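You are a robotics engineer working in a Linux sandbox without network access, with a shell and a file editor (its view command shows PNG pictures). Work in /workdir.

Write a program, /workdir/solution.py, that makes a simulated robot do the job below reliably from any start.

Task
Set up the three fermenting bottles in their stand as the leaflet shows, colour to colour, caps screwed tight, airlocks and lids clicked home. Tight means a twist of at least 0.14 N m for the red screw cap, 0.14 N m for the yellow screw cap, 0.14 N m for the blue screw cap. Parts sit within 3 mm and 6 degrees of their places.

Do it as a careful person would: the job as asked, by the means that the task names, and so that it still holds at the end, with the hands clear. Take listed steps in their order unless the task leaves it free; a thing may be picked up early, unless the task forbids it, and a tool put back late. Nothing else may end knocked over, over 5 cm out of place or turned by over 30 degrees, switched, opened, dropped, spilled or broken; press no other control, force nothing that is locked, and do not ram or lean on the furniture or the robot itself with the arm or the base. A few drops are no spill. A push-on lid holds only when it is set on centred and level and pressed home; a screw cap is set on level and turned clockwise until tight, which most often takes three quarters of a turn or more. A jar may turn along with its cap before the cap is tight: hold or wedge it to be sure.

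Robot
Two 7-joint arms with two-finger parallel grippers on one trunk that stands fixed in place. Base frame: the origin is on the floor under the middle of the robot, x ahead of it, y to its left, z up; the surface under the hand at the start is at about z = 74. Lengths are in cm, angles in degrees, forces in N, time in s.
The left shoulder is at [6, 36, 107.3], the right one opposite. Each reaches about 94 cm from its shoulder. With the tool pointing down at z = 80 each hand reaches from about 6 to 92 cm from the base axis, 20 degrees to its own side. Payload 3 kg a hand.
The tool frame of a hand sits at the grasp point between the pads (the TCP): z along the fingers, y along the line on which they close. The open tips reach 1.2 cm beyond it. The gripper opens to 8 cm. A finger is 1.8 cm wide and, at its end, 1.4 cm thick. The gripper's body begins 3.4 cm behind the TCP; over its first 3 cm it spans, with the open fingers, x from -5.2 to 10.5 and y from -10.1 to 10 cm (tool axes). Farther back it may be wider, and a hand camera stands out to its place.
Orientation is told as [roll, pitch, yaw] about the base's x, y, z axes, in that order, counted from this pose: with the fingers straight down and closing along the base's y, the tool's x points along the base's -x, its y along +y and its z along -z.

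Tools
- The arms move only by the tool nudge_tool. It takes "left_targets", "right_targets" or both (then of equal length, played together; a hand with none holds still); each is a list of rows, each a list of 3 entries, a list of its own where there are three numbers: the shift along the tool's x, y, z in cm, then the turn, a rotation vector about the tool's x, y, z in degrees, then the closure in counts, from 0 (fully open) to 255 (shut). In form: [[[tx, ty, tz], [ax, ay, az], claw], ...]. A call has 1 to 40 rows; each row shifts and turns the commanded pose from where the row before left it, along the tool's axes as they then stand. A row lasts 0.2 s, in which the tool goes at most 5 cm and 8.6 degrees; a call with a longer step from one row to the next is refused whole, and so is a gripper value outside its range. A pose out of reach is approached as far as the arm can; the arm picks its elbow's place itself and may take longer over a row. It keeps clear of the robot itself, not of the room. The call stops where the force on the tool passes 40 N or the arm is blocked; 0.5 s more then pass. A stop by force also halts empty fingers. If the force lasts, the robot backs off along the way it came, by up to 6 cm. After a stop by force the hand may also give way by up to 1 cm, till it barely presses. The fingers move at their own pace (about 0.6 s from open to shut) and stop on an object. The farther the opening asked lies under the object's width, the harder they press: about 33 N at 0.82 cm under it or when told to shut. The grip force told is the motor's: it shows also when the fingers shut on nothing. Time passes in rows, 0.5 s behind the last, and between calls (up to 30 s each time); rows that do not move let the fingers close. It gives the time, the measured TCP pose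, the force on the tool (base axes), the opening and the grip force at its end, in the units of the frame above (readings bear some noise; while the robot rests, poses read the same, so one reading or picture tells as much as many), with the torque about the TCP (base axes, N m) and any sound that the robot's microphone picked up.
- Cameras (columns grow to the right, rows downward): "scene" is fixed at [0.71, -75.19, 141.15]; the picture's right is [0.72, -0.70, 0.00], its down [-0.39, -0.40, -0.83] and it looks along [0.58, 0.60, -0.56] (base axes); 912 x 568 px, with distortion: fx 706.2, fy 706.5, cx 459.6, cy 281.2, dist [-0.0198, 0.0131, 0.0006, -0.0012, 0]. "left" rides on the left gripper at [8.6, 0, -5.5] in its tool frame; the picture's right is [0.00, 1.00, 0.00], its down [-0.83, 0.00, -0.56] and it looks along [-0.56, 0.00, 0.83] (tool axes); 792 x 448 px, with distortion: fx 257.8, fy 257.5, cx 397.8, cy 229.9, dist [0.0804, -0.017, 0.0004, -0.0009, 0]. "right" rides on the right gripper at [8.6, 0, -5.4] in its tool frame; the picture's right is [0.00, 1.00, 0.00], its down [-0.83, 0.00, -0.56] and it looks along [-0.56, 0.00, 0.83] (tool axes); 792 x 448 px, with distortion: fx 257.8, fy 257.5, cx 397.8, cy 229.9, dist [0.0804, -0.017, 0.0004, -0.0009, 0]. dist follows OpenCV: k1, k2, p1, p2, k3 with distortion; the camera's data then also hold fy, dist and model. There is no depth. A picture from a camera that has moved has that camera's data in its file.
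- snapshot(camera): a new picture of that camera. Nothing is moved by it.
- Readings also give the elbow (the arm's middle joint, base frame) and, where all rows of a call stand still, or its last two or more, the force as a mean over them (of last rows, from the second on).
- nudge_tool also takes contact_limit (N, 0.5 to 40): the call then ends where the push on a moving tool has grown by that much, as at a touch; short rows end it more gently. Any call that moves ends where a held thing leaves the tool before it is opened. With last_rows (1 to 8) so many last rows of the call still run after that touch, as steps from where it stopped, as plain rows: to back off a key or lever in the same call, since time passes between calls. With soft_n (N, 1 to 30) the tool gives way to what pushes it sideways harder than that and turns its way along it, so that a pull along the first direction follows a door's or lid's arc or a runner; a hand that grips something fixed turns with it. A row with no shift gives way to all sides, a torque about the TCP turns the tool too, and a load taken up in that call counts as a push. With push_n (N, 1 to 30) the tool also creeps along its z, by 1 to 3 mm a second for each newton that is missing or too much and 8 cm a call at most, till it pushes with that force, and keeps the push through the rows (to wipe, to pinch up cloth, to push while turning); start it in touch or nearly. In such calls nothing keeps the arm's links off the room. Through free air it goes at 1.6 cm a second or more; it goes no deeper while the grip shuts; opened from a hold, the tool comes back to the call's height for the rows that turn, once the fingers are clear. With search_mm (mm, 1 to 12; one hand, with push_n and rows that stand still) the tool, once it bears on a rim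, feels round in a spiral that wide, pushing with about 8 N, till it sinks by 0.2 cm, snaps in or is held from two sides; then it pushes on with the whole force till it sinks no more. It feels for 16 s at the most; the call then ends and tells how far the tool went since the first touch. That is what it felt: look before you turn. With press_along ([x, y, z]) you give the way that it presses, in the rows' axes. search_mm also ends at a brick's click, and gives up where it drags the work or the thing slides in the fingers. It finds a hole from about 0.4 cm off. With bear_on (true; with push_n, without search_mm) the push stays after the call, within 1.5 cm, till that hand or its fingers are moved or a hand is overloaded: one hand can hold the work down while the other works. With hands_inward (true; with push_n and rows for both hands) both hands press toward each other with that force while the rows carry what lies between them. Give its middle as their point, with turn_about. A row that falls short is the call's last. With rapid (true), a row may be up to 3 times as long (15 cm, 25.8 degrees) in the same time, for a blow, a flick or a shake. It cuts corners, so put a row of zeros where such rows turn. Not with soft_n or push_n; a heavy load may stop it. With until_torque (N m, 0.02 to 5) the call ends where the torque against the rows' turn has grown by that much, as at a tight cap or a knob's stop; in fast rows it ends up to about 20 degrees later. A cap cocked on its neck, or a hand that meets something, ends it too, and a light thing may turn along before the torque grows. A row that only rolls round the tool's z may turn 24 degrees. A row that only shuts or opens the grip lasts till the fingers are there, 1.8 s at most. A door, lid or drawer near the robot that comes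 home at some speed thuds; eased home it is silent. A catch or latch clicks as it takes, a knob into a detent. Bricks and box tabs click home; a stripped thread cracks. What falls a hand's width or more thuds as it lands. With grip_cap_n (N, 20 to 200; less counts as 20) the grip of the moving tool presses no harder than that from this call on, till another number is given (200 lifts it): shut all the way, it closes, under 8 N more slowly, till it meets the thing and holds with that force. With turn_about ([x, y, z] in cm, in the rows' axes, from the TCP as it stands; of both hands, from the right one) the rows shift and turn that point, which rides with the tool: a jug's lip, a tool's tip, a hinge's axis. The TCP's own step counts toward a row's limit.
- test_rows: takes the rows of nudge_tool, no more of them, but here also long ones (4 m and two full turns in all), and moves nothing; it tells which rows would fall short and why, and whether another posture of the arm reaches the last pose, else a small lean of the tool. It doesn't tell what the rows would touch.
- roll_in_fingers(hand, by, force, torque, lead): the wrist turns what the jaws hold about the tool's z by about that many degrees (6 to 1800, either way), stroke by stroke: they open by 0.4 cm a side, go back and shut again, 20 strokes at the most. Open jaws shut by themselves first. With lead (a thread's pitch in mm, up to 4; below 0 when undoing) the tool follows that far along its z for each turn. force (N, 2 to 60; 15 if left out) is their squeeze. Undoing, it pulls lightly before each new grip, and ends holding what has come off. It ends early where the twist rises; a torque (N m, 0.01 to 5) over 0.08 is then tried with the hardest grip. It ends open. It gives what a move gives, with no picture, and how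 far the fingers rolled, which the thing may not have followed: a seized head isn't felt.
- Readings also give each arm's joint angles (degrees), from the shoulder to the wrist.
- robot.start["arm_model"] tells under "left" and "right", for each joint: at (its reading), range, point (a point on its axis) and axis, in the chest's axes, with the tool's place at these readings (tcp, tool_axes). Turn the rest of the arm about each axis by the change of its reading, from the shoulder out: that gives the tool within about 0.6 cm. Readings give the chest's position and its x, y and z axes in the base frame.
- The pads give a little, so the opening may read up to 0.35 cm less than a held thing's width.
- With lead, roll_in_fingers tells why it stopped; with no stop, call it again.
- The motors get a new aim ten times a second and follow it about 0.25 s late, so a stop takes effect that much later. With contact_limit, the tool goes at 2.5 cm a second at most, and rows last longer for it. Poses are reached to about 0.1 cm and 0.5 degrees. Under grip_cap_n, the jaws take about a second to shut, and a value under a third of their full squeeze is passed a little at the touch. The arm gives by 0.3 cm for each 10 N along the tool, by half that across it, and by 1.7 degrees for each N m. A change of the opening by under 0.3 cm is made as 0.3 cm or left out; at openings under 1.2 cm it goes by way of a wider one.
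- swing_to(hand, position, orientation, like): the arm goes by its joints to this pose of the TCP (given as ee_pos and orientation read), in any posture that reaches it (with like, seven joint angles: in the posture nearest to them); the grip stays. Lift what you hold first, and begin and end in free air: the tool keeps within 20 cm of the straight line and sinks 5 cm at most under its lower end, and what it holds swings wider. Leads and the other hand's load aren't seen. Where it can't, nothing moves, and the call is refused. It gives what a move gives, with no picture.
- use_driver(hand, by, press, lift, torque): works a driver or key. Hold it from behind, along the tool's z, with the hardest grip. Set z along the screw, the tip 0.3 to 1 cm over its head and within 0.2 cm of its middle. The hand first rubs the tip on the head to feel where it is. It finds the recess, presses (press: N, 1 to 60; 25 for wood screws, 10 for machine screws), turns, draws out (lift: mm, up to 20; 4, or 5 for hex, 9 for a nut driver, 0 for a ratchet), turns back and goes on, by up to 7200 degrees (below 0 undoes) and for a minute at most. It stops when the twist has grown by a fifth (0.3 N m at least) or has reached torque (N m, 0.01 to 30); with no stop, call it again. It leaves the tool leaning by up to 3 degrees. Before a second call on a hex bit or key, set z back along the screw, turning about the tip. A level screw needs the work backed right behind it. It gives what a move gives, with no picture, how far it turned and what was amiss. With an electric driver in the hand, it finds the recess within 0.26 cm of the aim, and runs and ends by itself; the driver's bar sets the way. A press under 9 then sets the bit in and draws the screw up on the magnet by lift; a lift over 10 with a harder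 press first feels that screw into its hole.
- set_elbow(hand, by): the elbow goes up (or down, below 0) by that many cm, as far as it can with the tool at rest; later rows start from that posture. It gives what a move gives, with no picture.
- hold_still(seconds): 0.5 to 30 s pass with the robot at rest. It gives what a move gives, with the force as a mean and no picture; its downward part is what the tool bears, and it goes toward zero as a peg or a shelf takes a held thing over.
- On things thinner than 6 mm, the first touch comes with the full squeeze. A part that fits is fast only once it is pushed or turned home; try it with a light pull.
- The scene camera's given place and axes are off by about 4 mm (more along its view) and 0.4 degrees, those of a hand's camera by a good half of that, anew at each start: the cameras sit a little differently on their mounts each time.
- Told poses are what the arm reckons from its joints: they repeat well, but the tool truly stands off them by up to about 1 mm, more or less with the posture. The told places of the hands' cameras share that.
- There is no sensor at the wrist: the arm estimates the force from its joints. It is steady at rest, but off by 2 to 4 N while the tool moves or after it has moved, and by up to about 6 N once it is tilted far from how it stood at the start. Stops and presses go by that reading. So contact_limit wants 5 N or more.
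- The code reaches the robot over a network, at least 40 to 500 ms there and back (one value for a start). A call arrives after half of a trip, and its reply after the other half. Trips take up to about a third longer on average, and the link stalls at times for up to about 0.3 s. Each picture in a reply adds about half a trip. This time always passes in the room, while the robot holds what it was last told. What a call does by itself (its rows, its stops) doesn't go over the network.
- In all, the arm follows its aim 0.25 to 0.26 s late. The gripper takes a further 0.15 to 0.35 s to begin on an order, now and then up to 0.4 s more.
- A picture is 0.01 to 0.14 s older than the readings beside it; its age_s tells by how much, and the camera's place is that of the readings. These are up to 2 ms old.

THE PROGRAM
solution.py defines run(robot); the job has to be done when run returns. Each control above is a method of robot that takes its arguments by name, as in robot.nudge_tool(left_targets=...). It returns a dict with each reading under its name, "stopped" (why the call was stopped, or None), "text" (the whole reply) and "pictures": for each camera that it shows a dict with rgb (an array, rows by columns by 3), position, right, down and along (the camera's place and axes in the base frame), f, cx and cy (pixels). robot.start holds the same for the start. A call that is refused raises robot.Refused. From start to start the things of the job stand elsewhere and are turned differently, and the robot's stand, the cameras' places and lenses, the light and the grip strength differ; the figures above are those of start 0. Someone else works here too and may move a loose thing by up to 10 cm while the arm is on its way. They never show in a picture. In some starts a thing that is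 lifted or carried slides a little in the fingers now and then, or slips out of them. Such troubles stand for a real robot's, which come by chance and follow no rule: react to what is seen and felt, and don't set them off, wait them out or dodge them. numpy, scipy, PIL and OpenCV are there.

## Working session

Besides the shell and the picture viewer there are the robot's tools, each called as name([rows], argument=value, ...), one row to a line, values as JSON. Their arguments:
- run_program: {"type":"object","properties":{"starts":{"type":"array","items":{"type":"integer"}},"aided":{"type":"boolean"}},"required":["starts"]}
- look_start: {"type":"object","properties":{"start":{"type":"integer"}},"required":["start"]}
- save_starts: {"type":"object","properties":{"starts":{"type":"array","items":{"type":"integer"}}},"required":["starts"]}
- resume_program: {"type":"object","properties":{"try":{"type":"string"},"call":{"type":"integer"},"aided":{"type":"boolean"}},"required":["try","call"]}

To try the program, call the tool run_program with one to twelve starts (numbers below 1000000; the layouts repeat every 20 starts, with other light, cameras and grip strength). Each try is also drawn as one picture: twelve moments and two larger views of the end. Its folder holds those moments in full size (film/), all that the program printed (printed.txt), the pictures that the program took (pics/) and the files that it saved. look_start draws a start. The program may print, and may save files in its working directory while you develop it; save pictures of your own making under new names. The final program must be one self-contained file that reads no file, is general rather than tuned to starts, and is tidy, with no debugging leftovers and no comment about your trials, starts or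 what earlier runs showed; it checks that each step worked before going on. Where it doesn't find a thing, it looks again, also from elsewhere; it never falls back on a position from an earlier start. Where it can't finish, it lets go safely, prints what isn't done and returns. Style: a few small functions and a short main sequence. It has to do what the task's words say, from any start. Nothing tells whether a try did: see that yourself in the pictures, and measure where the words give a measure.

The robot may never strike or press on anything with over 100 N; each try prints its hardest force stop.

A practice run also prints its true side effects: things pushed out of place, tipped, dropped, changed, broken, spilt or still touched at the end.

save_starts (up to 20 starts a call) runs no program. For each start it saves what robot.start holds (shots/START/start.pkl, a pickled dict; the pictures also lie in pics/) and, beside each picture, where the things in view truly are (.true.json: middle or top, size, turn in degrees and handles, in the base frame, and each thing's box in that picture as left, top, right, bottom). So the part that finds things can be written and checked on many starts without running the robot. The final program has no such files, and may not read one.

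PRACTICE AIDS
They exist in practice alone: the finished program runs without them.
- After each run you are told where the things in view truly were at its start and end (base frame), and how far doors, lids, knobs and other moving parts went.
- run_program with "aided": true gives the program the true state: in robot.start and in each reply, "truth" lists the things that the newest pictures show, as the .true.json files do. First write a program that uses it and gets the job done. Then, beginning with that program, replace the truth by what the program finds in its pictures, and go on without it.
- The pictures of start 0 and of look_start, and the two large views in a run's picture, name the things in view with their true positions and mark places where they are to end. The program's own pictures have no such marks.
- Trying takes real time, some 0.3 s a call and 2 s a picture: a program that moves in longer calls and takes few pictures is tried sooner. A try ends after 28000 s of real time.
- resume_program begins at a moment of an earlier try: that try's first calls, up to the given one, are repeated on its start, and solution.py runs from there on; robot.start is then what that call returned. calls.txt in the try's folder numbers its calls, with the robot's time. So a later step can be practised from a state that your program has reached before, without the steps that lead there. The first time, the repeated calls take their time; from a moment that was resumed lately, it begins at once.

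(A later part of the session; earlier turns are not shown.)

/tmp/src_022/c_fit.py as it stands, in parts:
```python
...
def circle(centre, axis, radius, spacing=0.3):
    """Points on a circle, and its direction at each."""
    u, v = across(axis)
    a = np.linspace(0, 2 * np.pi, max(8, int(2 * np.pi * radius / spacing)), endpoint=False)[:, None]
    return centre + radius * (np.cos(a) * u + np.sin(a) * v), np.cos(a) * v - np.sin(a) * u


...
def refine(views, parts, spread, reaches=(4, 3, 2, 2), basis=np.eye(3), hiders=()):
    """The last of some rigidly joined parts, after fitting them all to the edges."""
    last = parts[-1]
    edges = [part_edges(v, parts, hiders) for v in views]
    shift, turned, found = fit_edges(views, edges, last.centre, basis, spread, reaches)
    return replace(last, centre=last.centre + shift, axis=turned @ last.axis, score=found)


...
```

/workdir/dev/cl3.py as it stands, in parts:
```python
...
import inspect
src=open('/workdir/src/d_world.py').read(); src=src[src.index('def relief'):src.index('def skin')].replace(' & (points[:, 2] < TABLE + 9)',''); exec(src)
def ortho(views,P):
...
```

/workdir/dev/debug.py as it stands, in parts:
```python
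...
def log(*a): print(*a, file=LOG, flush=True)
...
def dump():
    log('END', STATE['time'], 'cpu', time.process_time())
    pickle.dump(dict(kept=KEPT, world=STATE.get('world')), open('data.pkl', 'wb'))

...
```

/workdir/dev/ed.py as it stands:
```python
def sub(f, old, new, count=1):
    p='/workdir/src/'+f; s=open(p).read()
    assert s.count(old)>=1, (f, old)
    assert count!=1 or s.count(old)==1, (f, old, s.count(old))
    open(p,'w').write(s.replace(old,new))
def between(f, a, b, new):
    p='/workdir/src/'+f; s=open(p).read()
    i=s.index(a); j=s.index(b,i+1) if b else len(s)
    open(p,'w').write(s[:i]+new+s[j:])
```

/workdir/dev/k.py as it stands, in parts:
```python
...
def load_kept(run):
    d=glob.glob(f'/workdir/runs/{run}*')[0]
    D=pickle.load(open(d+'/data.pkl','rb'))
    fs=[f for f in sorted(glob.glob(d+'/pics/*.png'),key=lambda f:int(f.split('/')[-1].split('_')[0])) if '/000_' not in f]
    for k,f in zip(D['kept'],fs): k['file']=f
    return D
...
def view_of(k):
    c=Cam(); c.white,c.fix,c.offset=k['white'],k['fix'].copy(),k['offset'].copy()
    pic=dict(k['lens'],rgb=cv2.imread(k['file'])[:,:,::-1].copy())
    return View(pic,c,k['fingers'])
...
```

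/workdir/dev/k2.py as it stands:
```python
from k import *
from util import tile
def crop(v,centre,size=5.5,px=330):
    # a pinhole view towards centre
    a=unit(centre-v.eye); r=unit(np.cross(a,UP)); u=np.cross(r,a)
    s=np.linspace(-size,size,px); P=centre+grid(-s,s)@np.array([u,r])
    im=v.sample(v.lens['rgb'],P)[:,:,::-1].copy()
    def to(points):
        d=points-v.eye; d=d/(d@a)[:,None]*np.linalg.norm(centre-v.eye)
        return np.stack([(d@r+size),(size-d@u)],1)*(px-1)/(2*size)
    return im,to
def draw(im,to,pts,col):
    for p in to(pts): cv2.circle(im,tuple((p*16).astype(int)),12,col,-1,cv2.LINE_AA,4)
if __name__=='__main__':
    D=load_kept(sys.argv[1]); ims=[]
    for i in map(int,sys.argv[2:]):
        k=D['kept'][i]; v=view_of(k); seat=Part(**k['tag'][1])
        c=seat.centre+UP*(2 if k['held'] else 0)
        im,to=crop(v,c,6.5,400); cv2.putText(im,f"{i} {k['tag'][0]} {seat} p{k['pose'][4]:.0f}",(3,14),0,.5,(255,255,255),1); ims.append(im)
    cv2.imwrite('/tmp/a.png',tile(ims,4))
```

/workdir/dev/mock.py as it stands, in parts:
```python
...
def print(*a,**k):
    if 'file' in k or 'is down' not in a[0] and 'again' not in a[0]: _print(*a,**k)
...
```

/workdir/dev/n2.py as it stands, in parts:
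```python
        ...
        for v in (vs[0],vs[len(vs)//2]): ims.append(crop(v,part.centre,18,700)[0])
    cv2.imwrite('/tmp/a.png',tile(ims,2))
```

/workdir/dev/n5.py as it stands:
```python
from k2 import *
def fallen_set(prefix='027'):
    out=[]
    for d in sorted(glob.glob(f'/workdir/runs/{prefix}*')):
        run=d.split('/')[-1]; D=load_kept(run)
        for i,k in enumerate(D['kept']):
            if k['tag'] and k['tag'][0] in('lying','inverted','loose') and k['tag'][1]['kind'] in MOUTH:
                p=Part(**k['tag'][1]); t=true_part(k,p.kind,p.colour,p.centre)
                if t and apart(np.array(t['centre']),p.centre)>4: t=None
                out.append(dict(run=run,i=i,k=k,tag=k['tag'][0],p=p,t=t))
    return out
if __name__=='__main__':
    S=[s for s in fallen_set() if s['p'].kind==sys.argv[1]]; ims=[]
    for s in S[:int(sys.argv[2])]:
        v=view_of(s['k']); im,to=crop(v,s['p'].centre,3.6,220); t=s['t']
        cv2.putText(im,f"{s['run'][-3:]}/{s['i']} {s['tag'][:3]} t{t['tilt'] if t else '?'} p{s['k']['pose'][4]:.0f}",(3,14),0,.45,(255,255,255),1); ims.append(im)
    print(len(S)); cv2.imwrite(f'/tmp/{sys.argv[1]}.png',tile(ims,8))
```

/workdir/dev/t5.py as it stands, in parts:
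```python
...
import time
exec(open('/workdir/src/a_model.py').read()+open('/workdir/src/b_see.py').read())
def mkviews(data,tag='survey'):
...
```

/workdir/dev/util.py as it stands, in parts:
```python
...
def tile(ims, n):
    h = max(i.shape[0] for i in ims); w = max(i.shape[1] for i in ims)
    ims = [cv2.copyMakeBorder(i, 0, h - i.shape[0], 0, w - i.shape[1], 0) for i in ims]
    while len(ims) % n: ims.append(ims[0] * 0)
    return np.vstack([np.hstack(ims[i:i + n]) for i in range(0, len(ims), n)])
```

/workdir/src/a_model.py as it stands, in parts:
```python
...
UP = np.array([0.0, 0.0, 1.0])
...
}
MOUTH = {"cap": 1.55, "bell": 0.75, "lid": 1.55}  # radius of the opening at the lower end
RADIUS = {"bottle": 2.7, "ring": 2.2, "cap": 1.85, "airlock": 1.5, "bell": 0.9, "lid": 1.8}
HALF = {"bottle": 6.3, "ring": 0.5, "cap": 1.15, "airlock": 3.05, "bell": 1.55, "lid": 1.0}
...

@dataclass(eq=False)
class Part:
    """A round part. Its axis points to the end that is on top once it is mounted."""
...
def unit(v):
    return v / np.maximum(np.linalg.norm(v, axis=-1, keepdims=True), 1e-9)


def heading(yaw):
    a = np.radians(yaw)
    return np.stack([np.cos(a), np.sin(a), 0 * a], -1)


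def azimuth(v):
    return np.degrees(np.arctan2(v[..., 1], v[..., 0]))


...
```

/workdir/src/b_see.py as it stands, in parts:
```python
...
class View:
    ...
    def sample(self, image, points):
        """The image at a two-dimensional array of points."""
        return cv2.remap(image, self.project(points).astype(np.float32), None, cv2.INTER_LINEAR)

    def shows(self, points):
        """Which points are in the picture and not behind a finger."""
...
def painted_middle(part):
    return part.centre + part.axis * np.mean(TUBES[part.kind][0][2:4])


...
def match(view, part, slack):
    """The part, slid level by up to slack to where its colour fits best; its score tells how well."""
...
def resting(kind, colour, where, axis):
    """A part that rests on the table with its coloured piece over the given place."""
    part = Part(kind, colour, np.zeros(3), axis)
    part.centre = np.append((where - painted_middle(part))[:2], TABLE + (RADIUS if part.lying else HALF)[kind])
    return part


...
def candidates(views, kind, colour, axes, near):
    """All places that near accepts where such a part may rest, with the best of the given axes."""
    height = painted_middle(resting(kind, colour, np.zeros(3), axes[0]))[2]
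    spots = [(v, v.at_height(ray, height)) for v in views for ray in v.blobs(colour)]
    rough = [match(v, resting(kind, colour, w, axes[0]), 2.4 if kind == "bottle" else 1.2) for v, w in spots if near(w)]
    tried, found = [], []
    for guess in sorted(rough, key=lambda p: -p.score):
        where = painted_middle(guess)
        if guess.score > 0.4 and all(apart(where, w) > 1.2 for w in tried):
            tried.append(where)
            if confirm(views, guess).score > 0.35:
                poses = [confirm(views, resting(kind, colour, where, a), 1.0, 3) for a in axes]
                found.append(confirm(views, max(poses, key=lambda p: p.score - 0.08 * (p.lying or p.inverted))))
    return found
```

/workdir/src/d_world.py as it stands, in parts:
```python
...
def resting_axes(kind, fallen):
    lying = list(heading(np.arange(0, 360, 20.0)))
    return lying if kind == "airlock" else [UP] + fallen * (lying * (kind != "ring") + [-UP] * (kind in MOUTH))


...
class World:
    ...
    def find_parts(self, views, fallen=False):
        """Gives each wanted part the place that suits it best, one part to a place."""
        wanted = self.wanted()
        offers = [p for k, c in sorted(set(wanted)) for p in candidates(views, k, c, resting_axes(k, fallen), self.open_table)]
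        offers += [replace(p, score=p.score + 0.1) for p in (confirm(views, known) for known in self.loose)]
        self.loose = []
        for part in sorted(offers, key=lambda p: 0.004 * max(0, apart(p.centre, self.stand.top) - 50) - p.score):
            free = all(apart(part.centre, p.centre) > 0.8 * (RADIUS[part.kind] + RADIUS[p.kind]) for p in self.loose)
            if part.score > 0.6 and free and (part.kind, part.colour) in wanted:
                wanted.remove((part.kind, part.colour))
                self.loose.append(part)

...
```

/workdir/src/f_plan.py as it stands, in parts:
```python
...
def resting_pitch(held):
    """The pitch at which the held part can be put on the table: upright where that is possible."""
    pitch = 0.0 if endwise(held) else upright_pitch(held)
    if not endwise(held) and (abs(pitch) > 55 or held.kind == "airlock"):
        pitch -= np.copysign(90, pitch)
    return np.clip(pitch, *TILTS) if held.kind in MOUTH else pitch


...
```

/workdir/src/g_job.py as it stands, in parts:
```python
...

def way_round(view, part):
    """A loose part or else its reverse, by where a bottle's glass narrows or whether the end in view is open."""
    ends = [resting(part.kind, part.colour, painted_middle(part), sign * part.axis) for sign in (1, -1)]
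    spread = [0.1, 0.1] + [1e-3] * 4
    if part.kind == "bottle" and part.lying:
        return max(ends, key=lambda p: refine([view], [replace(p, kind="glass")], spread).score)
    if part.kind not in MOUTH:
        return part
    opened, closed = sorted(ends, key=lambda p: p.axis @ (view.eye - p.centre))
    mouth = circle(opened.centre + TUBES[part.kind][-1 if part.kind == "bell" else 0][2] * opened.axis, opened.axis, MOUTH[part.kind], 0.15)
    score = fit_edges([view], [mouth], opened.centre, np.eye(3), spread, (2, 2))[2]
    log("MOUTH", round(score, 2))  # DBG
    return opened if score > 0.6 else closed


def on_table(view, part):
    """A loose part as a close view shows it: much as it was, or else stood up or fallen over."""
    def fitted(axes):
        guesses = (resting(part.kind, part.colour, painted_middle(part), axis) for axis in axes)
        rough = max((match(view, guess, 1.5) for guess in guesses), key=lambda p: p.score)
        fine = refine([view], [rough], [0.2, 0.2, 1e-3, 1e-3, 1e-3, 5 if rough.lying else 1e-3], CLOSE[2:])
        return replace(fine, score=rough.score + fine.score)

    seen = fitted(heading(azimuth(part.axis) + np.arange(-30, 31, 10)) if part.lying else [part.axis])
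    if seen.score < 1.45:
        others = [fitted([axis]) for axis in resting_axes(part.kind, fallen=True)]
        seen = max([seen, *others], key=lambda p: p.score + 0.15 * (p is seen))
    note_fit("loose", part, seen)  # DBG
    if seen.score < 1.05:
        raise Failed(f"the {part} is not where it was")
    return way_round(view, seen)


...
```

View /tmp/cap.png

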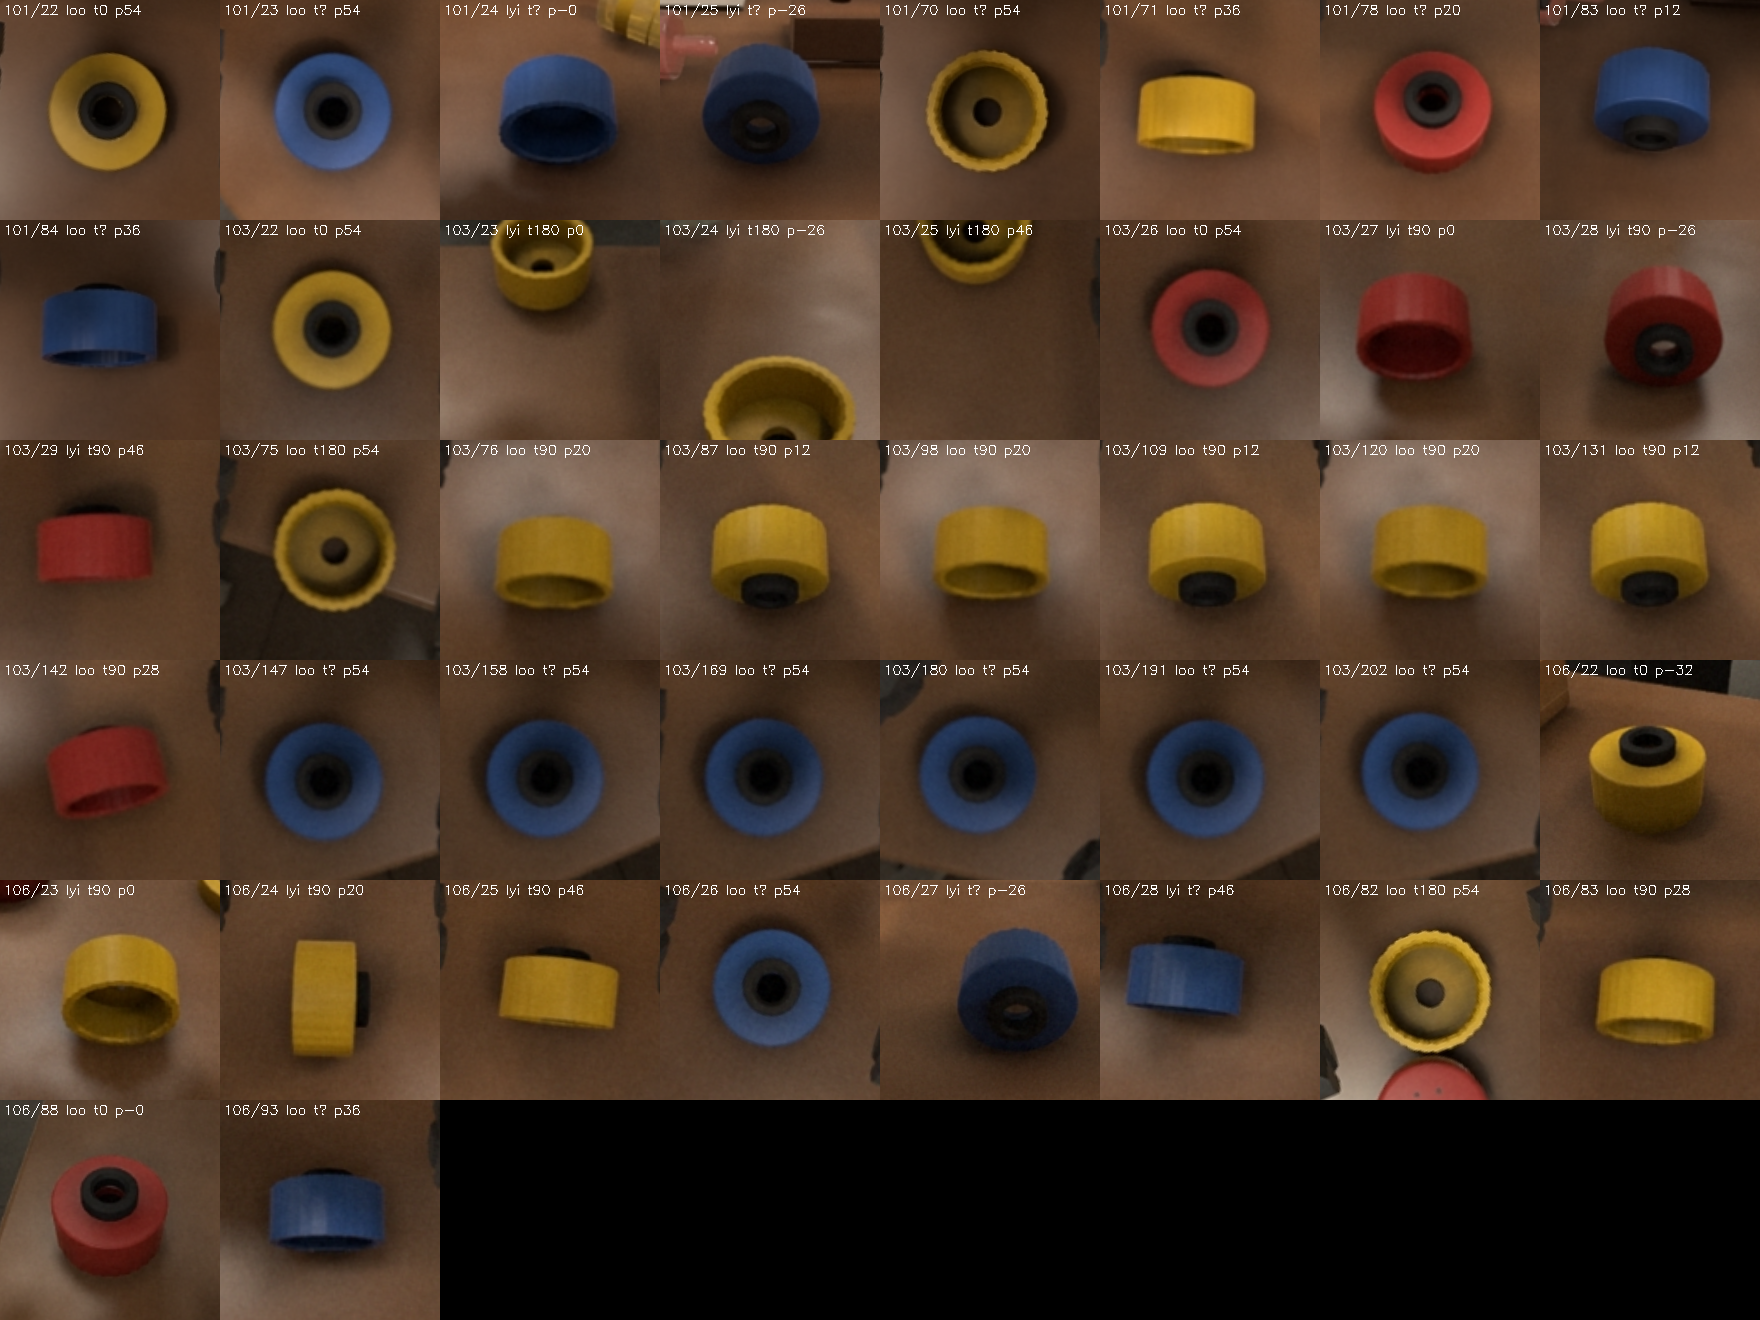

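View /tmp/lid.png

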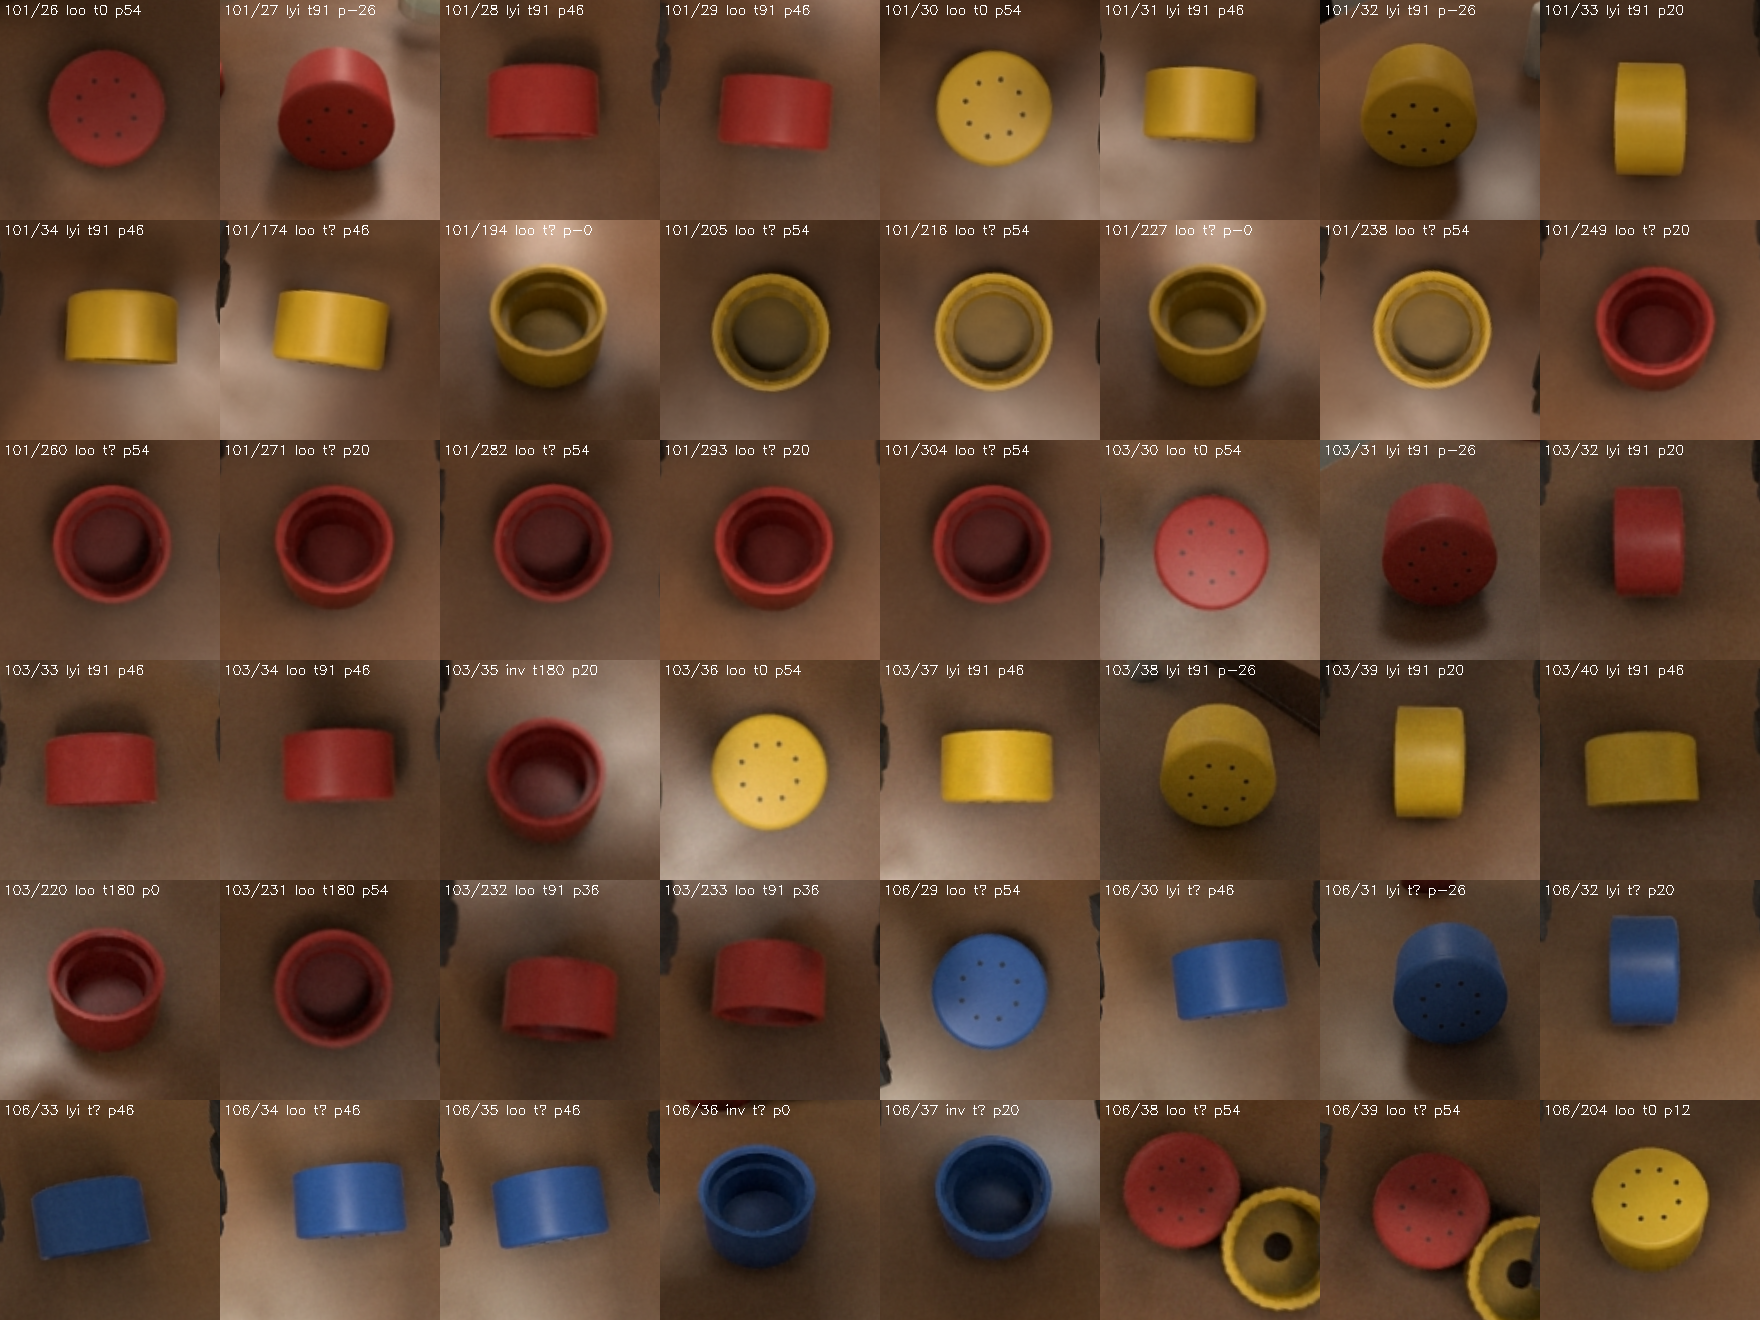

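View /tmp/bell.png

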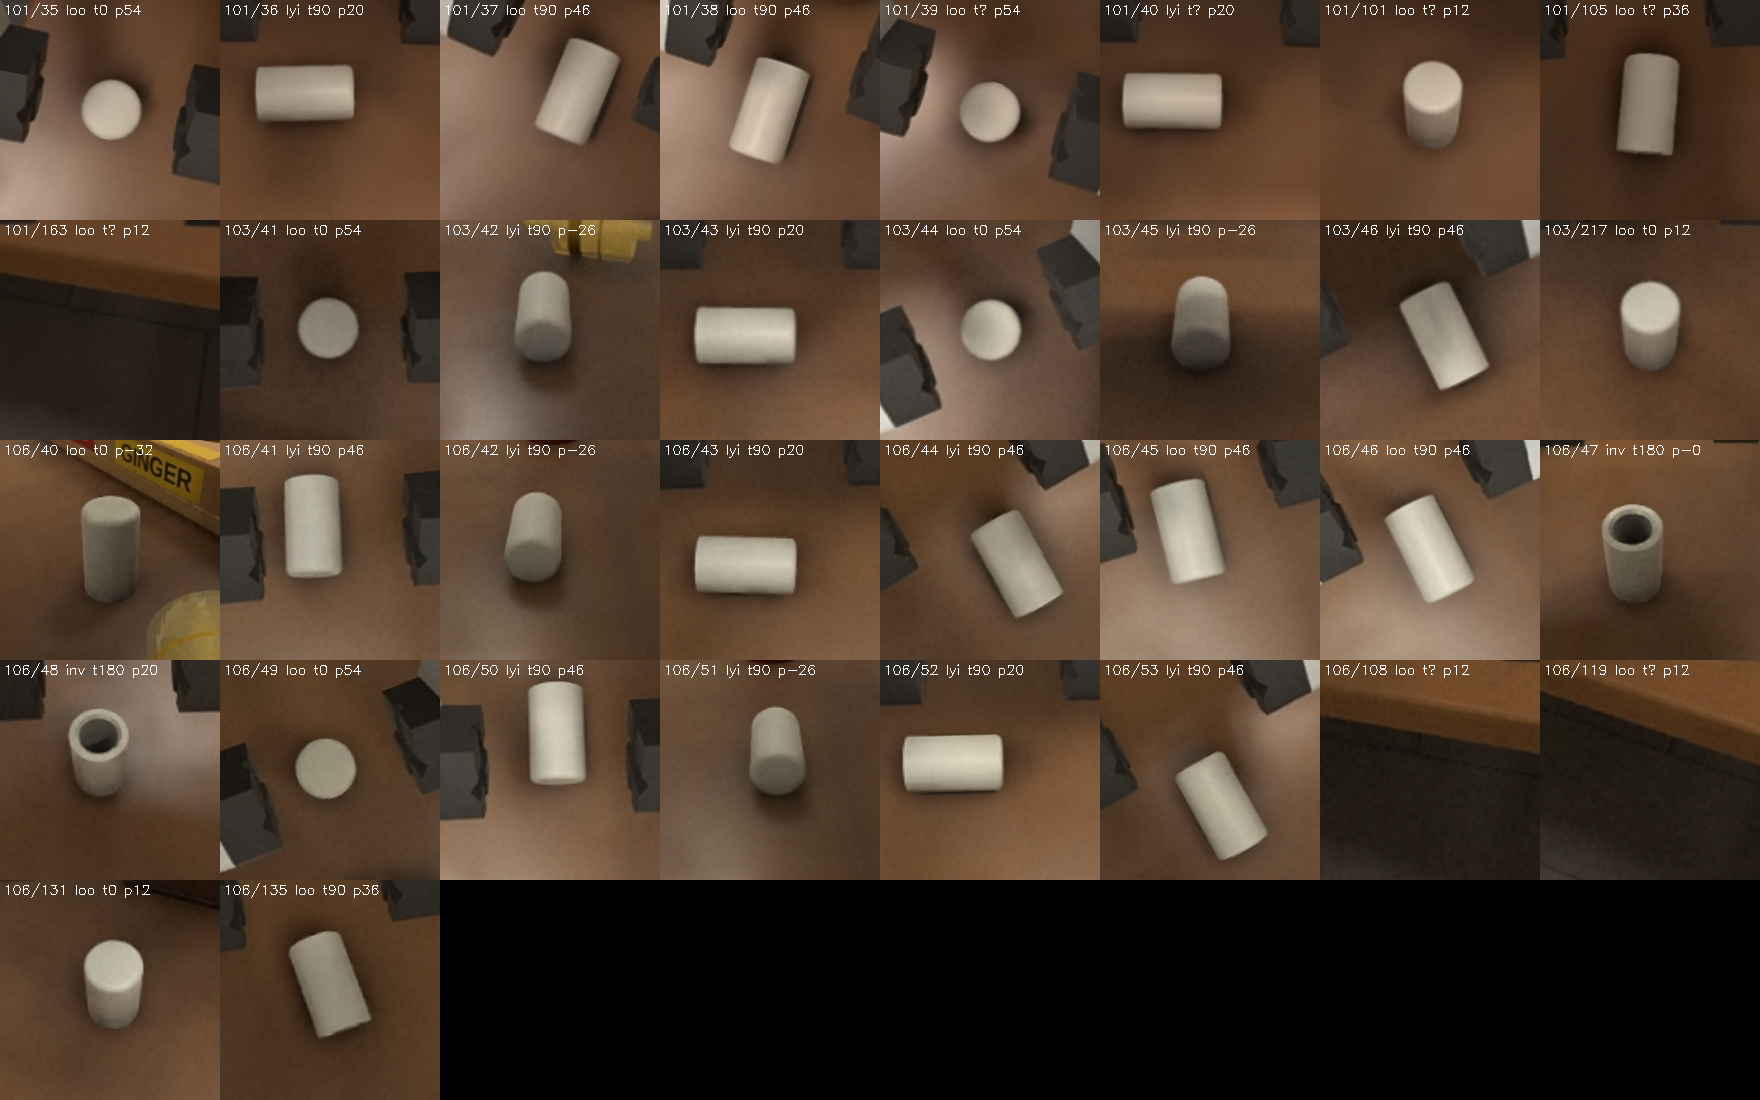

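```bash
cd /workdir/dev && export OMP_NUM_THREADS=1 && cat > n6.py <<'E'
from n5 import *
def unevenness(view, part):
    end = part.centre + (HALF[part.kind]-0.05) * part.axis * np.sign(part.axis @ (view.eye - part.centre))
    face = np.vstack([circle(end, part.axis, share * RADIUS[part.kind], 0.15)[0] for share in (0.15,0.3, 0.45, 0.6, 0.75, 0.88)])
    low, high = np.percentile(view.sample(view.rgb.max(2), face[None]), [12, 88])
    return 1 - low / high
rows=[]
for d in sorted(glob.glob('/workdir/runs/027*'))+sorted(glob.glob('/workdir/runs/022_start10[24]')):
    run=d.split('/')[-1]; D=load_kept(run); seen=set()
    for i,k in enumerate(D['kept']):
        if k['held'] or i%2 and not k['tag']: continue
        v=None
        for t in k['truth']:
            kind='lid' if 'lid' in t['name'] else 'bell' if 'bell' in t['name'] else None
            if not kind or t['centre'][2]>77 or t['centre'][2]<70: continue
            c=np.array(t['centre']); colour='white' if kind=='bell' else t['name'].split()[0]
            key=(t['name'],tuple(c.round()),tuple(k['pose'].round(-1)))
            if key in seen: continue
            seen.add(key)
            v=v or view_of(k)
            if not v.shows(c) or np.linalg.norm(v.eye-c)>55: continue
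            if 80<t['tilt']<100:
                p=max((match(v,Part(kind,colour,c,heading(a)),0.3) for a in np.arange(0,180,10.)),key=lambda p:p.score); state='lying'
            else: p=match(v,Part(kind,colour,c,UP),0.3); state='open' if t['tilt']>100 else 'closed'
            p=refine([v],[p],[.1,.1,1e-3,1e-3,1e-3,5 if p.lying else 1e-3],(3,2,2))
            cos=abs(p.axis@unit(v.eye-c))
            if cos>0.3: rows.append((kind,state,round(np.linalg.norm(v.eye-c)),round(cos,2),round(unevenness(v,p),2),run[-3:],i,crop(v,c,3,110)[0]))
pickle.dump(rows,open('/tmp/rows.pkl','wb'))
for kind in('lid','bell'):
    for state in('closed','open'):
        for lo,hi in((0,20),(20,40),(40,56)):
            u=[r[4] for r in rows if r[:2]==(kind,state) and lo<=r[2]<hi]
            if u: print(kind,state,lo,len(u),np.percentile(u,[0,5,50,95,100]).round(2))
ims=[]
for kind in('lid','bell'):
  for r in sorted((r for r in rows if r[1]=='lying' and r[0]==kind),key=lambda r:r[4]):
    im=r[-1].copy(); cv2.putText(im,f'{r[4]} c{r[3]} {r[2]}',(1,10),0,.38,(255,255,255),1); ims.append(im)
cv2.imwrite('/tmp/a.png',tile(ims,16))
E
python n6.py
```

```text
lid closed 0 23 [0.01 0.02 0.12 0.23 0.25]
lid closed 20 42 [0.04 0.05 0.13 1.   1.  ]
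lid closed 40 123 [0.05 0.06 0.1  0.24 0.73]
lid open 0 5 [0.49 0.5  0.59 0.93 1.  ]
lid open 20 5 [0.57 0.58 0.63 0.68 0.68]
lid open 40 21 [0.33 0.34 0.44 0.62 0.65]
bell closed 0 34 [0.04 0.05 0.09 0.34 1.  ]
bell closed 20 112 [nan nan nan nan nan]
bell closed 40 144 [0.1  0.13 0.16 0.23 0.78]
bell open 0 3 [0.7  0.71 0.79 0.8  0.8 ]
bell open 20 25 [nan nan nan nan nan]
bell open 40 15 [0.6  0.61 0.65 0.78 0.8 ]/workdir/dev/n6.py:6: RuntimeWarning: invalid value encountered in scalar divide
  return 1 - low / high
```

View /tmp/a.png

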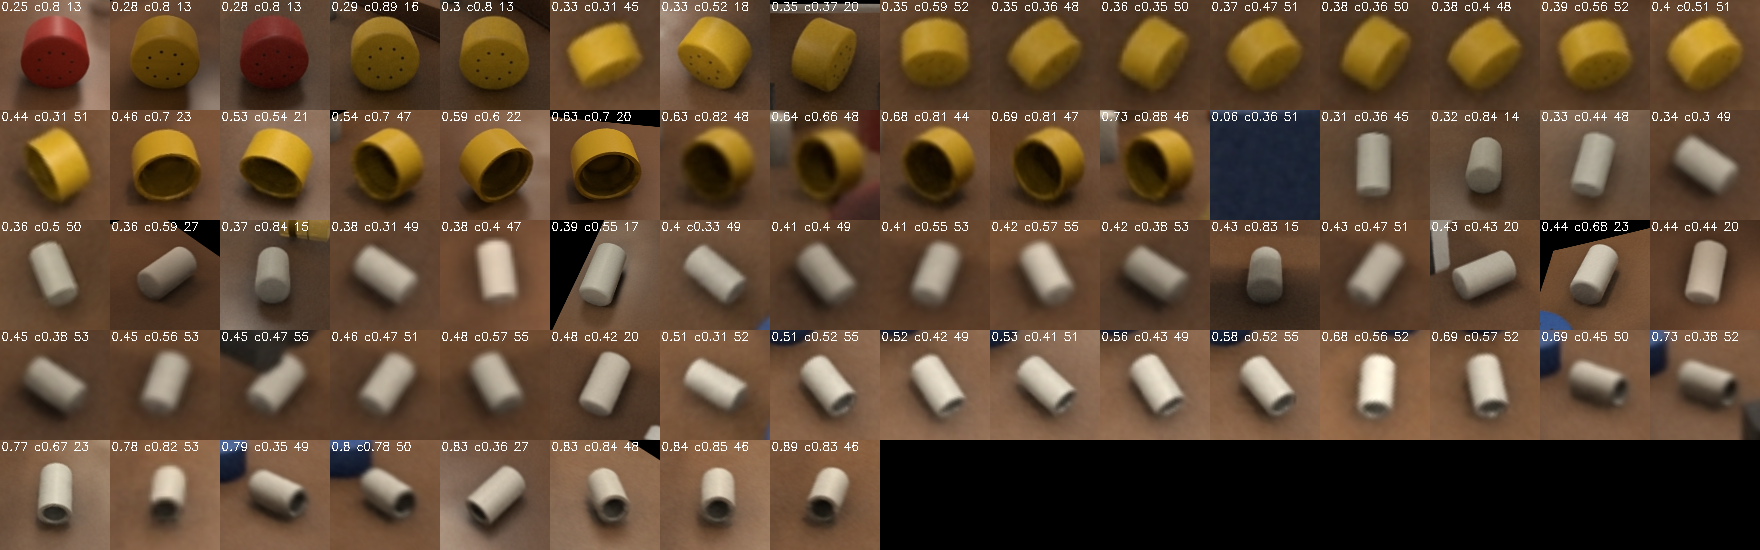

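```bash
cd /workdir/dev && export OMP_NUM_THREADS=1 && python - <<'E'
from ed import *
sub('a_model.py','''MOUTH = {"cap": 1.55, "bell": 0.75, "lid": 1.55}  # radius of the opening at the lower end
''','''OPEN_END = {"bell": 0.52, "lid": 0.42}  # the contrast on an end, above which it is the open one
''')
between('g_job.py','def way_round','def on_table','')
sub('c_fit.py','''@dataclass
class Stand:''','''def way_round(views, part):
    """A loose part or else its reverse: a bottle shows that by its glass, a lid or a bell by the shadows in its open end."""
    def facing(view):
        return abs(part.axis @ unit(view.eye - part.centre))

    ends = [replace(resting(part.kind, part.colour, painted_middle(part), s * part.axis), score=part.score) for s in (1, -1)]
    if part.kind == "bottle" and part.lying:
        return max(ends, key=lambda p: refine(views, [replace(p, kind="glass")], [0.1, 0.1] + [1e-3] * 4).score)
    views = [v for v in views if v.shows(part.centre) and facing(v) > 0.4]
    if part.kind not in OPEN_END or not views:
        return part
    view = max(views, key=lambda v: facing(v) / np.linalg.norm(v.eye - part.centre))
    opened, closed = sorted(ends, key=lambda p: p.axis @ (view.eye - p.centre))
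    end = part.centre - HALF[part.kind] * opened.axis
    face = np.vstack([circle(end, part.axis, r * RADIUS[part.kind], 0.15)[0] for r in np.linspace(0.15, 0.88, 6)])
    dark, light = np.percentile(view.sample(view.rgb.max(2), face[None]), [12, 88])
    log("CONTRAST", round(1 - dark / (light + 1e-6), 2))  # DBG
    if not view.shows(face).all():
        return part
    return opened if dark < (1 - OPEN_END[part.kind]) * light else closed


@dataclass
class Stand:''')
sub('b_see.py','p.score - 0.08 * (p.lying or p.inverted)','p.score - 0.08 * p.lying')
sub('d_world.py','''[UP] + fallen * (lying * (kind != "ring") + [-UP] * (kind in MOUTH))''','''[UP] + lying * (fallen and kind != "ring")''')
sub('d_world.py','''        offers += [replace(p, score=p.score + 0.1) for''','''        offers = [way_round(views, p) if p.lying else p for p in offers]
        offers += [replace(p, score=p.score + 0.25 * (p.score > 0.55)) for''')
sub('f_plan.py','if held.kind in MOUTH else pitch','if held.kind in ("cap", "bell", "lid") else pitch')
sub('g_job.py','for axis in resting_axes(part.kind, fallen=True)]','for axis in resting_axes(part.kind, fallen=True) + [-UP] * (part.kind == "cap")]')
sub('g_job.py','return way_round(view, seen)','return way_round([view], seen)')
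E
sed -i "s/in MOUTH/in ('cap','lid','bell')/" n5.py
cat > n7.py <<'E'
from n5 import *
import n5,lib
G=on_table.__globals__
for s in fallen_set(sys.argv[1]):
    p,t=s['p'],s['t']
    if len(sys.argv)>2 and p.kind not in sys.argv[2:]: continue
    v=view_of(s['k']); out=[]
    for q in (p,resting(p.kind,p.colour,painted_middle(p),-p.axis)):
        try: r=on_table(v,q); out.append(f"{r.score:.2f} {'lying %4.0f'%azimuth(r.axis) if r.lying else 'DOWN' if r.inverted else 'up'}")
        except Failed: out.append('none')
    print(s['run'][-3:],s['i'],p.kind,s['tag'],'p%.0f'%s['k']['pose'][4],'tilt',t and t['tilt'],out,'' if out[0][5:]==out[1][5:] else '<< differ')
E
(python n7.py 027 cap > /tmp/o1 &  python n7.py 027 lid bell > /tmp/o2; wait); cat /tmp/o1 /tmp/o2
```

```text
101 22 cap loose p54 tilt 0 ['1.85 up', '1.85 up'] 
101 23 cap loose p54 tilt None ['1.89 up', '1.89 up'] 
101 24 cap lying p-0 tilt None ['1.73 lying  180', '1.73 lying  180'] 
101 25 cap lying p-26 tilt None ['1.80 lying  179', '1.69 lying   -1'] << differ
101 70 cap loose p54 tilt None ['1.86 DOWN', '1.86 DOWN'] 
101 71 cap loose p36 tilt None ['1.85 lying   30', '1.50 lying -150'] << differ
101 78 cap loose p20 tilt None ['1.82 up', '1.82 up'] 
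101 83 cap loose p12 tilt None ['1.84 lying  180', '1.75 lying   -0'] << differ
101 84 cap loose p36 tilt None ['1.88 lying  151', '1.55 lying  -29'] << differ
103 22 cap loose p54 tilt 0 ['1.47 DOWN', '1.81 up'] << differ
103 23 cap lying p0 tilt 180 ['none', 'none'] 
103 24 cap lying p-26 tilt 180 ['none', 'none'] 
103 25 cap lying p46 tilt 180 ['none', 'none'] 
103 26 cap loose p54 tilt 0 ['1.86 up', '1.86 up'] 
103 27 cap lying p0 tilt 90 ['1.82 lying   91', '1.79 lying   92'] << differ
103 28 cap lying p-26 tilt 90 ['1.82 lying   90', '1.70 lying  -90'] << differ
103 29 cap lying p46 tilt 90 ['1.77 lying   91', '1.51 lying  -89'] << differ
103 75 cap loose p54 tilt 180 ['1.86 DOWN', '1.86 DOWN'] 
103 76 cap loose p20 tilt 90 ['1.95 lying -120', '1.52 lying   60'] << differ
103 87 cap loose p12 tilt 90 ['1.77 lying   60', '1.85 lying -120'] << differ
103 98 cap loose p20 tilt 90 ['1.82 lying -121', '1.53 lying   60'] << differ
103 109 cap loose p12 tilt 90 ['1.78 lying   60', '1.85 lying -120'] << differ
103 120 cap loose p20 tilt 90 ['1.88 lying -120', '1.53 lying   60'] << differ
103 131 cap loose p12 tilt 90 ['1.74 lying   60', '1.78 lying -120'] << differ
103 142 cap loose p28 tilt 90 ['1.85 lying   91', '1.51 lying  -89'] << differ
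103 147 cap loose p54 tilt None ['1.87 up', '1.87 up'] 
103 158 cap loose p54 tilt None ['1.87 up', '1.87 up'] 
103 169 cap loose p54 tilt None ['1.47 DOWN', '1.82 up'] << differ
103 180 cap loose p54 tilt None ['1.85 up', '1.85 up'] 
103 191 cap loose p54 tilt None ['1.88 up', '1.88 up'] 
103 202 cap loose p54 tilt None ['1.87 up', '1.87 up'] 
106 22 cap loose p-32 tilt 0 ['1.77 up', '1.77 up'] 
106 23 cap lying p0 tilt 90 ['1.85 lying -120', '1.86 lying -120'] 
106 24 cap lying p20 tilt 90 ['1.89 lying -120', '1.74 lying   60'] << differ
106 25 cap lying p46 tilt 90 ['1.78 lying -120', '1.58 lying   60'] << differ
106 26 cap loose p54 tilt None ['1.87 up', '1.87 up'] 
106 27 cap lying p-26 tilt None ['1.78 lying  179', '1.68 lying   -1'] << differ
106 28 cap lying p46 tilt None ['1.87 lying  180', '1.78 lying   -0'] << differ
106 82 cap loose p54 tilt 180 ['1.73 DOWN', '1.73 DOWN'] 
106 83 cap loose p28 tilt 90 ['1.91 lying   -1', '1.56 lying  179'] << differ
106 88 cap loose p-0 tilt 0 ['1.92 up', '1.92 up'] 
106 93 cap loose p36 tilt None ['1.90 lying  180', '1.53 lying    0'] << differ
101 26 lid loose p54 tilt 0 ['1.95 up', '1.90 up'] 
101 27 lid lying p-26 tilt 91 ['1.89 lying   90', '1.87 lying   90'] 
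101 28 lid lying p46 tilt 91 ['1.68 lying   91', '1.63 lying  -91'] << differ
101 29 lid loose p46 tilt 91 ['1.55 lying  -90', '1.63 lying   90'] << differ
101 30 lid loose p54 tilt 0 ['1.95 up', '1.92 up'] 
101 31 lid lying p46 tilt 91 ['1.63 lying  -59', '1.62 lying  121'] << differ
101 32 lid lying p-26 tilt 91 ['1.86 lying  -60', '1.82 lying  -60'] 
101 33 lid lying p20 tilt 91 ['1.61 lying  -60', '1.64 lying  120'] << differ
101 34 lid lying p46 tilt 91 ['1.62 lying  -61', '1.64 lying  119'] << differ
101 35 bell loose p54 tilt 0 ['1.73 up', '1.70 up'] 
101 36 bell lying p20 tilt 90 ['1.58 lying  -58', '1.58 lying  -58'] 
101 37 bell loose p46 tilt 90 ['1.76 lying  122', '1.61 lying  -58'] << differ
101 38 bell loose p46 tilt 90 ['1.70 lying  123', '1.71 lying  122'] << differ
101 39 bell loose p54 tilt None ['1.73 up', '1.67 up'] 
101 40 bell lying p20 tilt None ['1.61 lying  -89', '1.52 lying  -90'] << differ
101 101 bell loose p12 tilt None ['1.76 up', '1.76 up'] 
101 105 bell loose p36 tilt None ['1.70 lying  -88', '1.70 lying  -88'] 
101 163 bell loose p12 tilt None ['none', 'none'] 
101 174 lid loose p46 tilt None ['1.64 lying  120', '1.70 lying  -60'] << differ
101 194 lid loose p-0 tilt None ['1.70 DOWN', '1.66 DOWN'] 
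101 205 lid loose p54 tilt None ['1.73 DOWN', '1.74 DOWN'] 
101 216 lid loose p54 tilt None ['1.55 up', '1.55 up'] 
101 227 lid loose p-0 tilt None ['1.75 DOWN', '1.71 DOWN'] 
101 238 lid loose p54 tilt None ['1.58 up', '1.58 up'] 
101 249 lid loose p20 tilt None ['1.94 DOWN', '1.94 DOWN'] 
101 260 lid loose p54 tilt None ['1.79 DOWN', '1.93 DOWN'] 
101 271 lid loose p20 tilt None ['1.94 DOWN', '1.89 DOWN'] 
101 282 lid loose p54 tilt None ['1.92 DOWN', '1.92 DOWN'] 
101 293 lid loose p20 tilt None ['1.91 DOWN', '1.90 DOWN'] 
101 304 lid loose p54 tilt None ['1.92 DOWN', '1.93 DOWN'] 
103 30 lid loose p54 tilt 0 ['1.90 up', '1.93 up'] 
103 31 lid lying p-26 tilt 91 ['1.88 lying  -60', '1.86 lying  -60'] 
103 32 lid lying p20 tilt 91 ['1.78 lying  -60', '1.76 lying  120'] << differ
103 33 lid lying p46 tilt 91 ['1.79 lying  -59', '1.74 lying  121'] << differ
103 34 lid loose p46 tilt 91 ['1.72 lying  120', '1.66 lying  -59'] << differ
103 35 lid inverted p20 tilt 180 ['1.75 DOWN', '1.75 DOWN'] 
103 36 lid loose p54 tilt 0 ['1.89 up', '1.89 up'] 
103 37 lid lying p46 tilt 91 ['1.68 lying -121', '1.69 lying   60'] << differ
103 38 lid lying p-26 tilt 91 ['1.86 lying -121', '1.81 lying -121'] 
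103 39 lid lying p20 tilt 91 ['1.64 lying -121', '1.64 lying   59'] << differ
103 40 lid lying p46 tilt 91 ['1.69 lying -121', '1.72 lying   60'] << differ
103 41 bell loose p54 tilt 0 ['1.87 up', '1.84 up'] 
103 42 bell lying p-26 tilt 90 ['1.39 lying  -91', '1.05 lying  -86'] << differ
103 43 bell lying p20 tilt 90 ['1.68 lying  -90', '1.59 lying  -89'] << differ
103 44 bell loose p54 tilt 0 ['1.68 up', '1.65 up'] 
103 45 bell lying p-26 tilt 90 ['1.32 lying  180', '1.32 lying  180'] 
103 46 bell lying p46 tilt 90 ['1.67 lying  180', '1.67 lying  180'] 
103 217 bell loose p12 tilt 0 ['1.86 up', '1.62 up'] 
103 220 lid loose p0 tilt 180 ['1.89 DOWN', '1.86 DOWN'] 
103 231 lid loose p54 tilt 180 ['1.92 DOWN', '1.93 DOWN'] 
103 232 lid loose p36 tilt 91 ['1.77 lying -120', '1.78 lying   60'] << differ
103 233 lid loose p36 tilt 91 ['1.76 lying -120', '1.79 lying   60'] << differ
106 29 lid loose p54 tilt None ['1.94 up', '1.91 up'] 
106 30 lid lying p46 tilt None ['1.74 lying  -90', '1.74 lying   90'] << differ
106 31 lid lying p-26 tilt None ['1.89 lying  -91', '1.86 lying  -91'] 
106 32 lid lying p20 tilt None ['1.71 lying  -91', '1.72 lying   90'] << differ
106 33 lid lying p46 tilt None ['1.70 lying  -91', '1.69 lying   89'] << differ
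106 34 lid loose p46 tilt None ['1.71 lying   89', '1.71 lying  -90'] << differ
106 35 lid loose p46 tilt None ['1.77 lying   90', '1.74 lying  -90'] << differ
106 36 lid inverted p0 tilt None ['1.97 DOWN', '1.96 DOWN'] 
106 37 lid inverted p20 tilt None ['1.93 DOWN', '1.88 DOWN'] 
106 38 lid loose p54 tilt None ['1.87 up', '1.95 up'] 
106 39 lid loose p54 tilt None ['1.86 DOWN', '1.87 DOWN'] 
106 40 bell loose p-32 tilt 0 ['1.51 up', '1.51 up'] 
106 41 bell lying p46 tilt 90 ['1.57 lying  -93', '1.55 lying  -94'] << differ
106 42 bell lying p-26 tilt 90 ['1.37 lying  -92', '1.28 lying  -94'] << differ
106 43 bell lying p20 tilt 90 ['1.65 lying  -92', '1.59 lying  -93'] << differ
106 44 bell lying p46 tilt 90 ['1.57 lying  -94', '1.57 lying  -94'] 
106 45 bell loose p46 tilt 90 ['1.69 lying   87', '1.69 lying   87'] 
106 46 bell loose p46 tilt 90 ['1.76 lying   87', '1.70 lying   87'] 
106 47 bell inverted p-0 tilt 180 ['1.11 DOWN', 'none'] << differ
106 48 bell inverted p20 tilt 180 ['none', 'none'] 
106 49 bell loose p54 tilt 0 ['1.83 up', '1.78 up'] 
106 50 bell lying p46 tilt 90 ['1.55 lying  -90', '1.38 lying  -91'] << differ
106 51 bell lying p-26 tilt 90 ['1.41 lying  -91', 'none'] << differ
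106 52 bell lying p20 tilt 90 ['1.63 lying  -90', '1.55 lying  -91'] << differ
106 53 bell lying p46 tilt 90 ['1.59 lying  -89', '1.59 lying  -89'] 
106 108 bell loose p12 tilt None ['none', 'none'] 
106 119 bell loose p12 tilt None ['none', 'none'] 
106 131 bell loose p12 tilt 0 ['1.83 up', '1.58 up'] 
106 135 bell loose p36 tilt 90 ['1.67 lying  -91', '1.60 lying  -91'] 
106 204 lid loose p12 tilt 0 ['1.95 up', '1.96 up'] 
106 207 lid loose p-0 tilt 0 ['1.85 up', '1.88 up'] 
```

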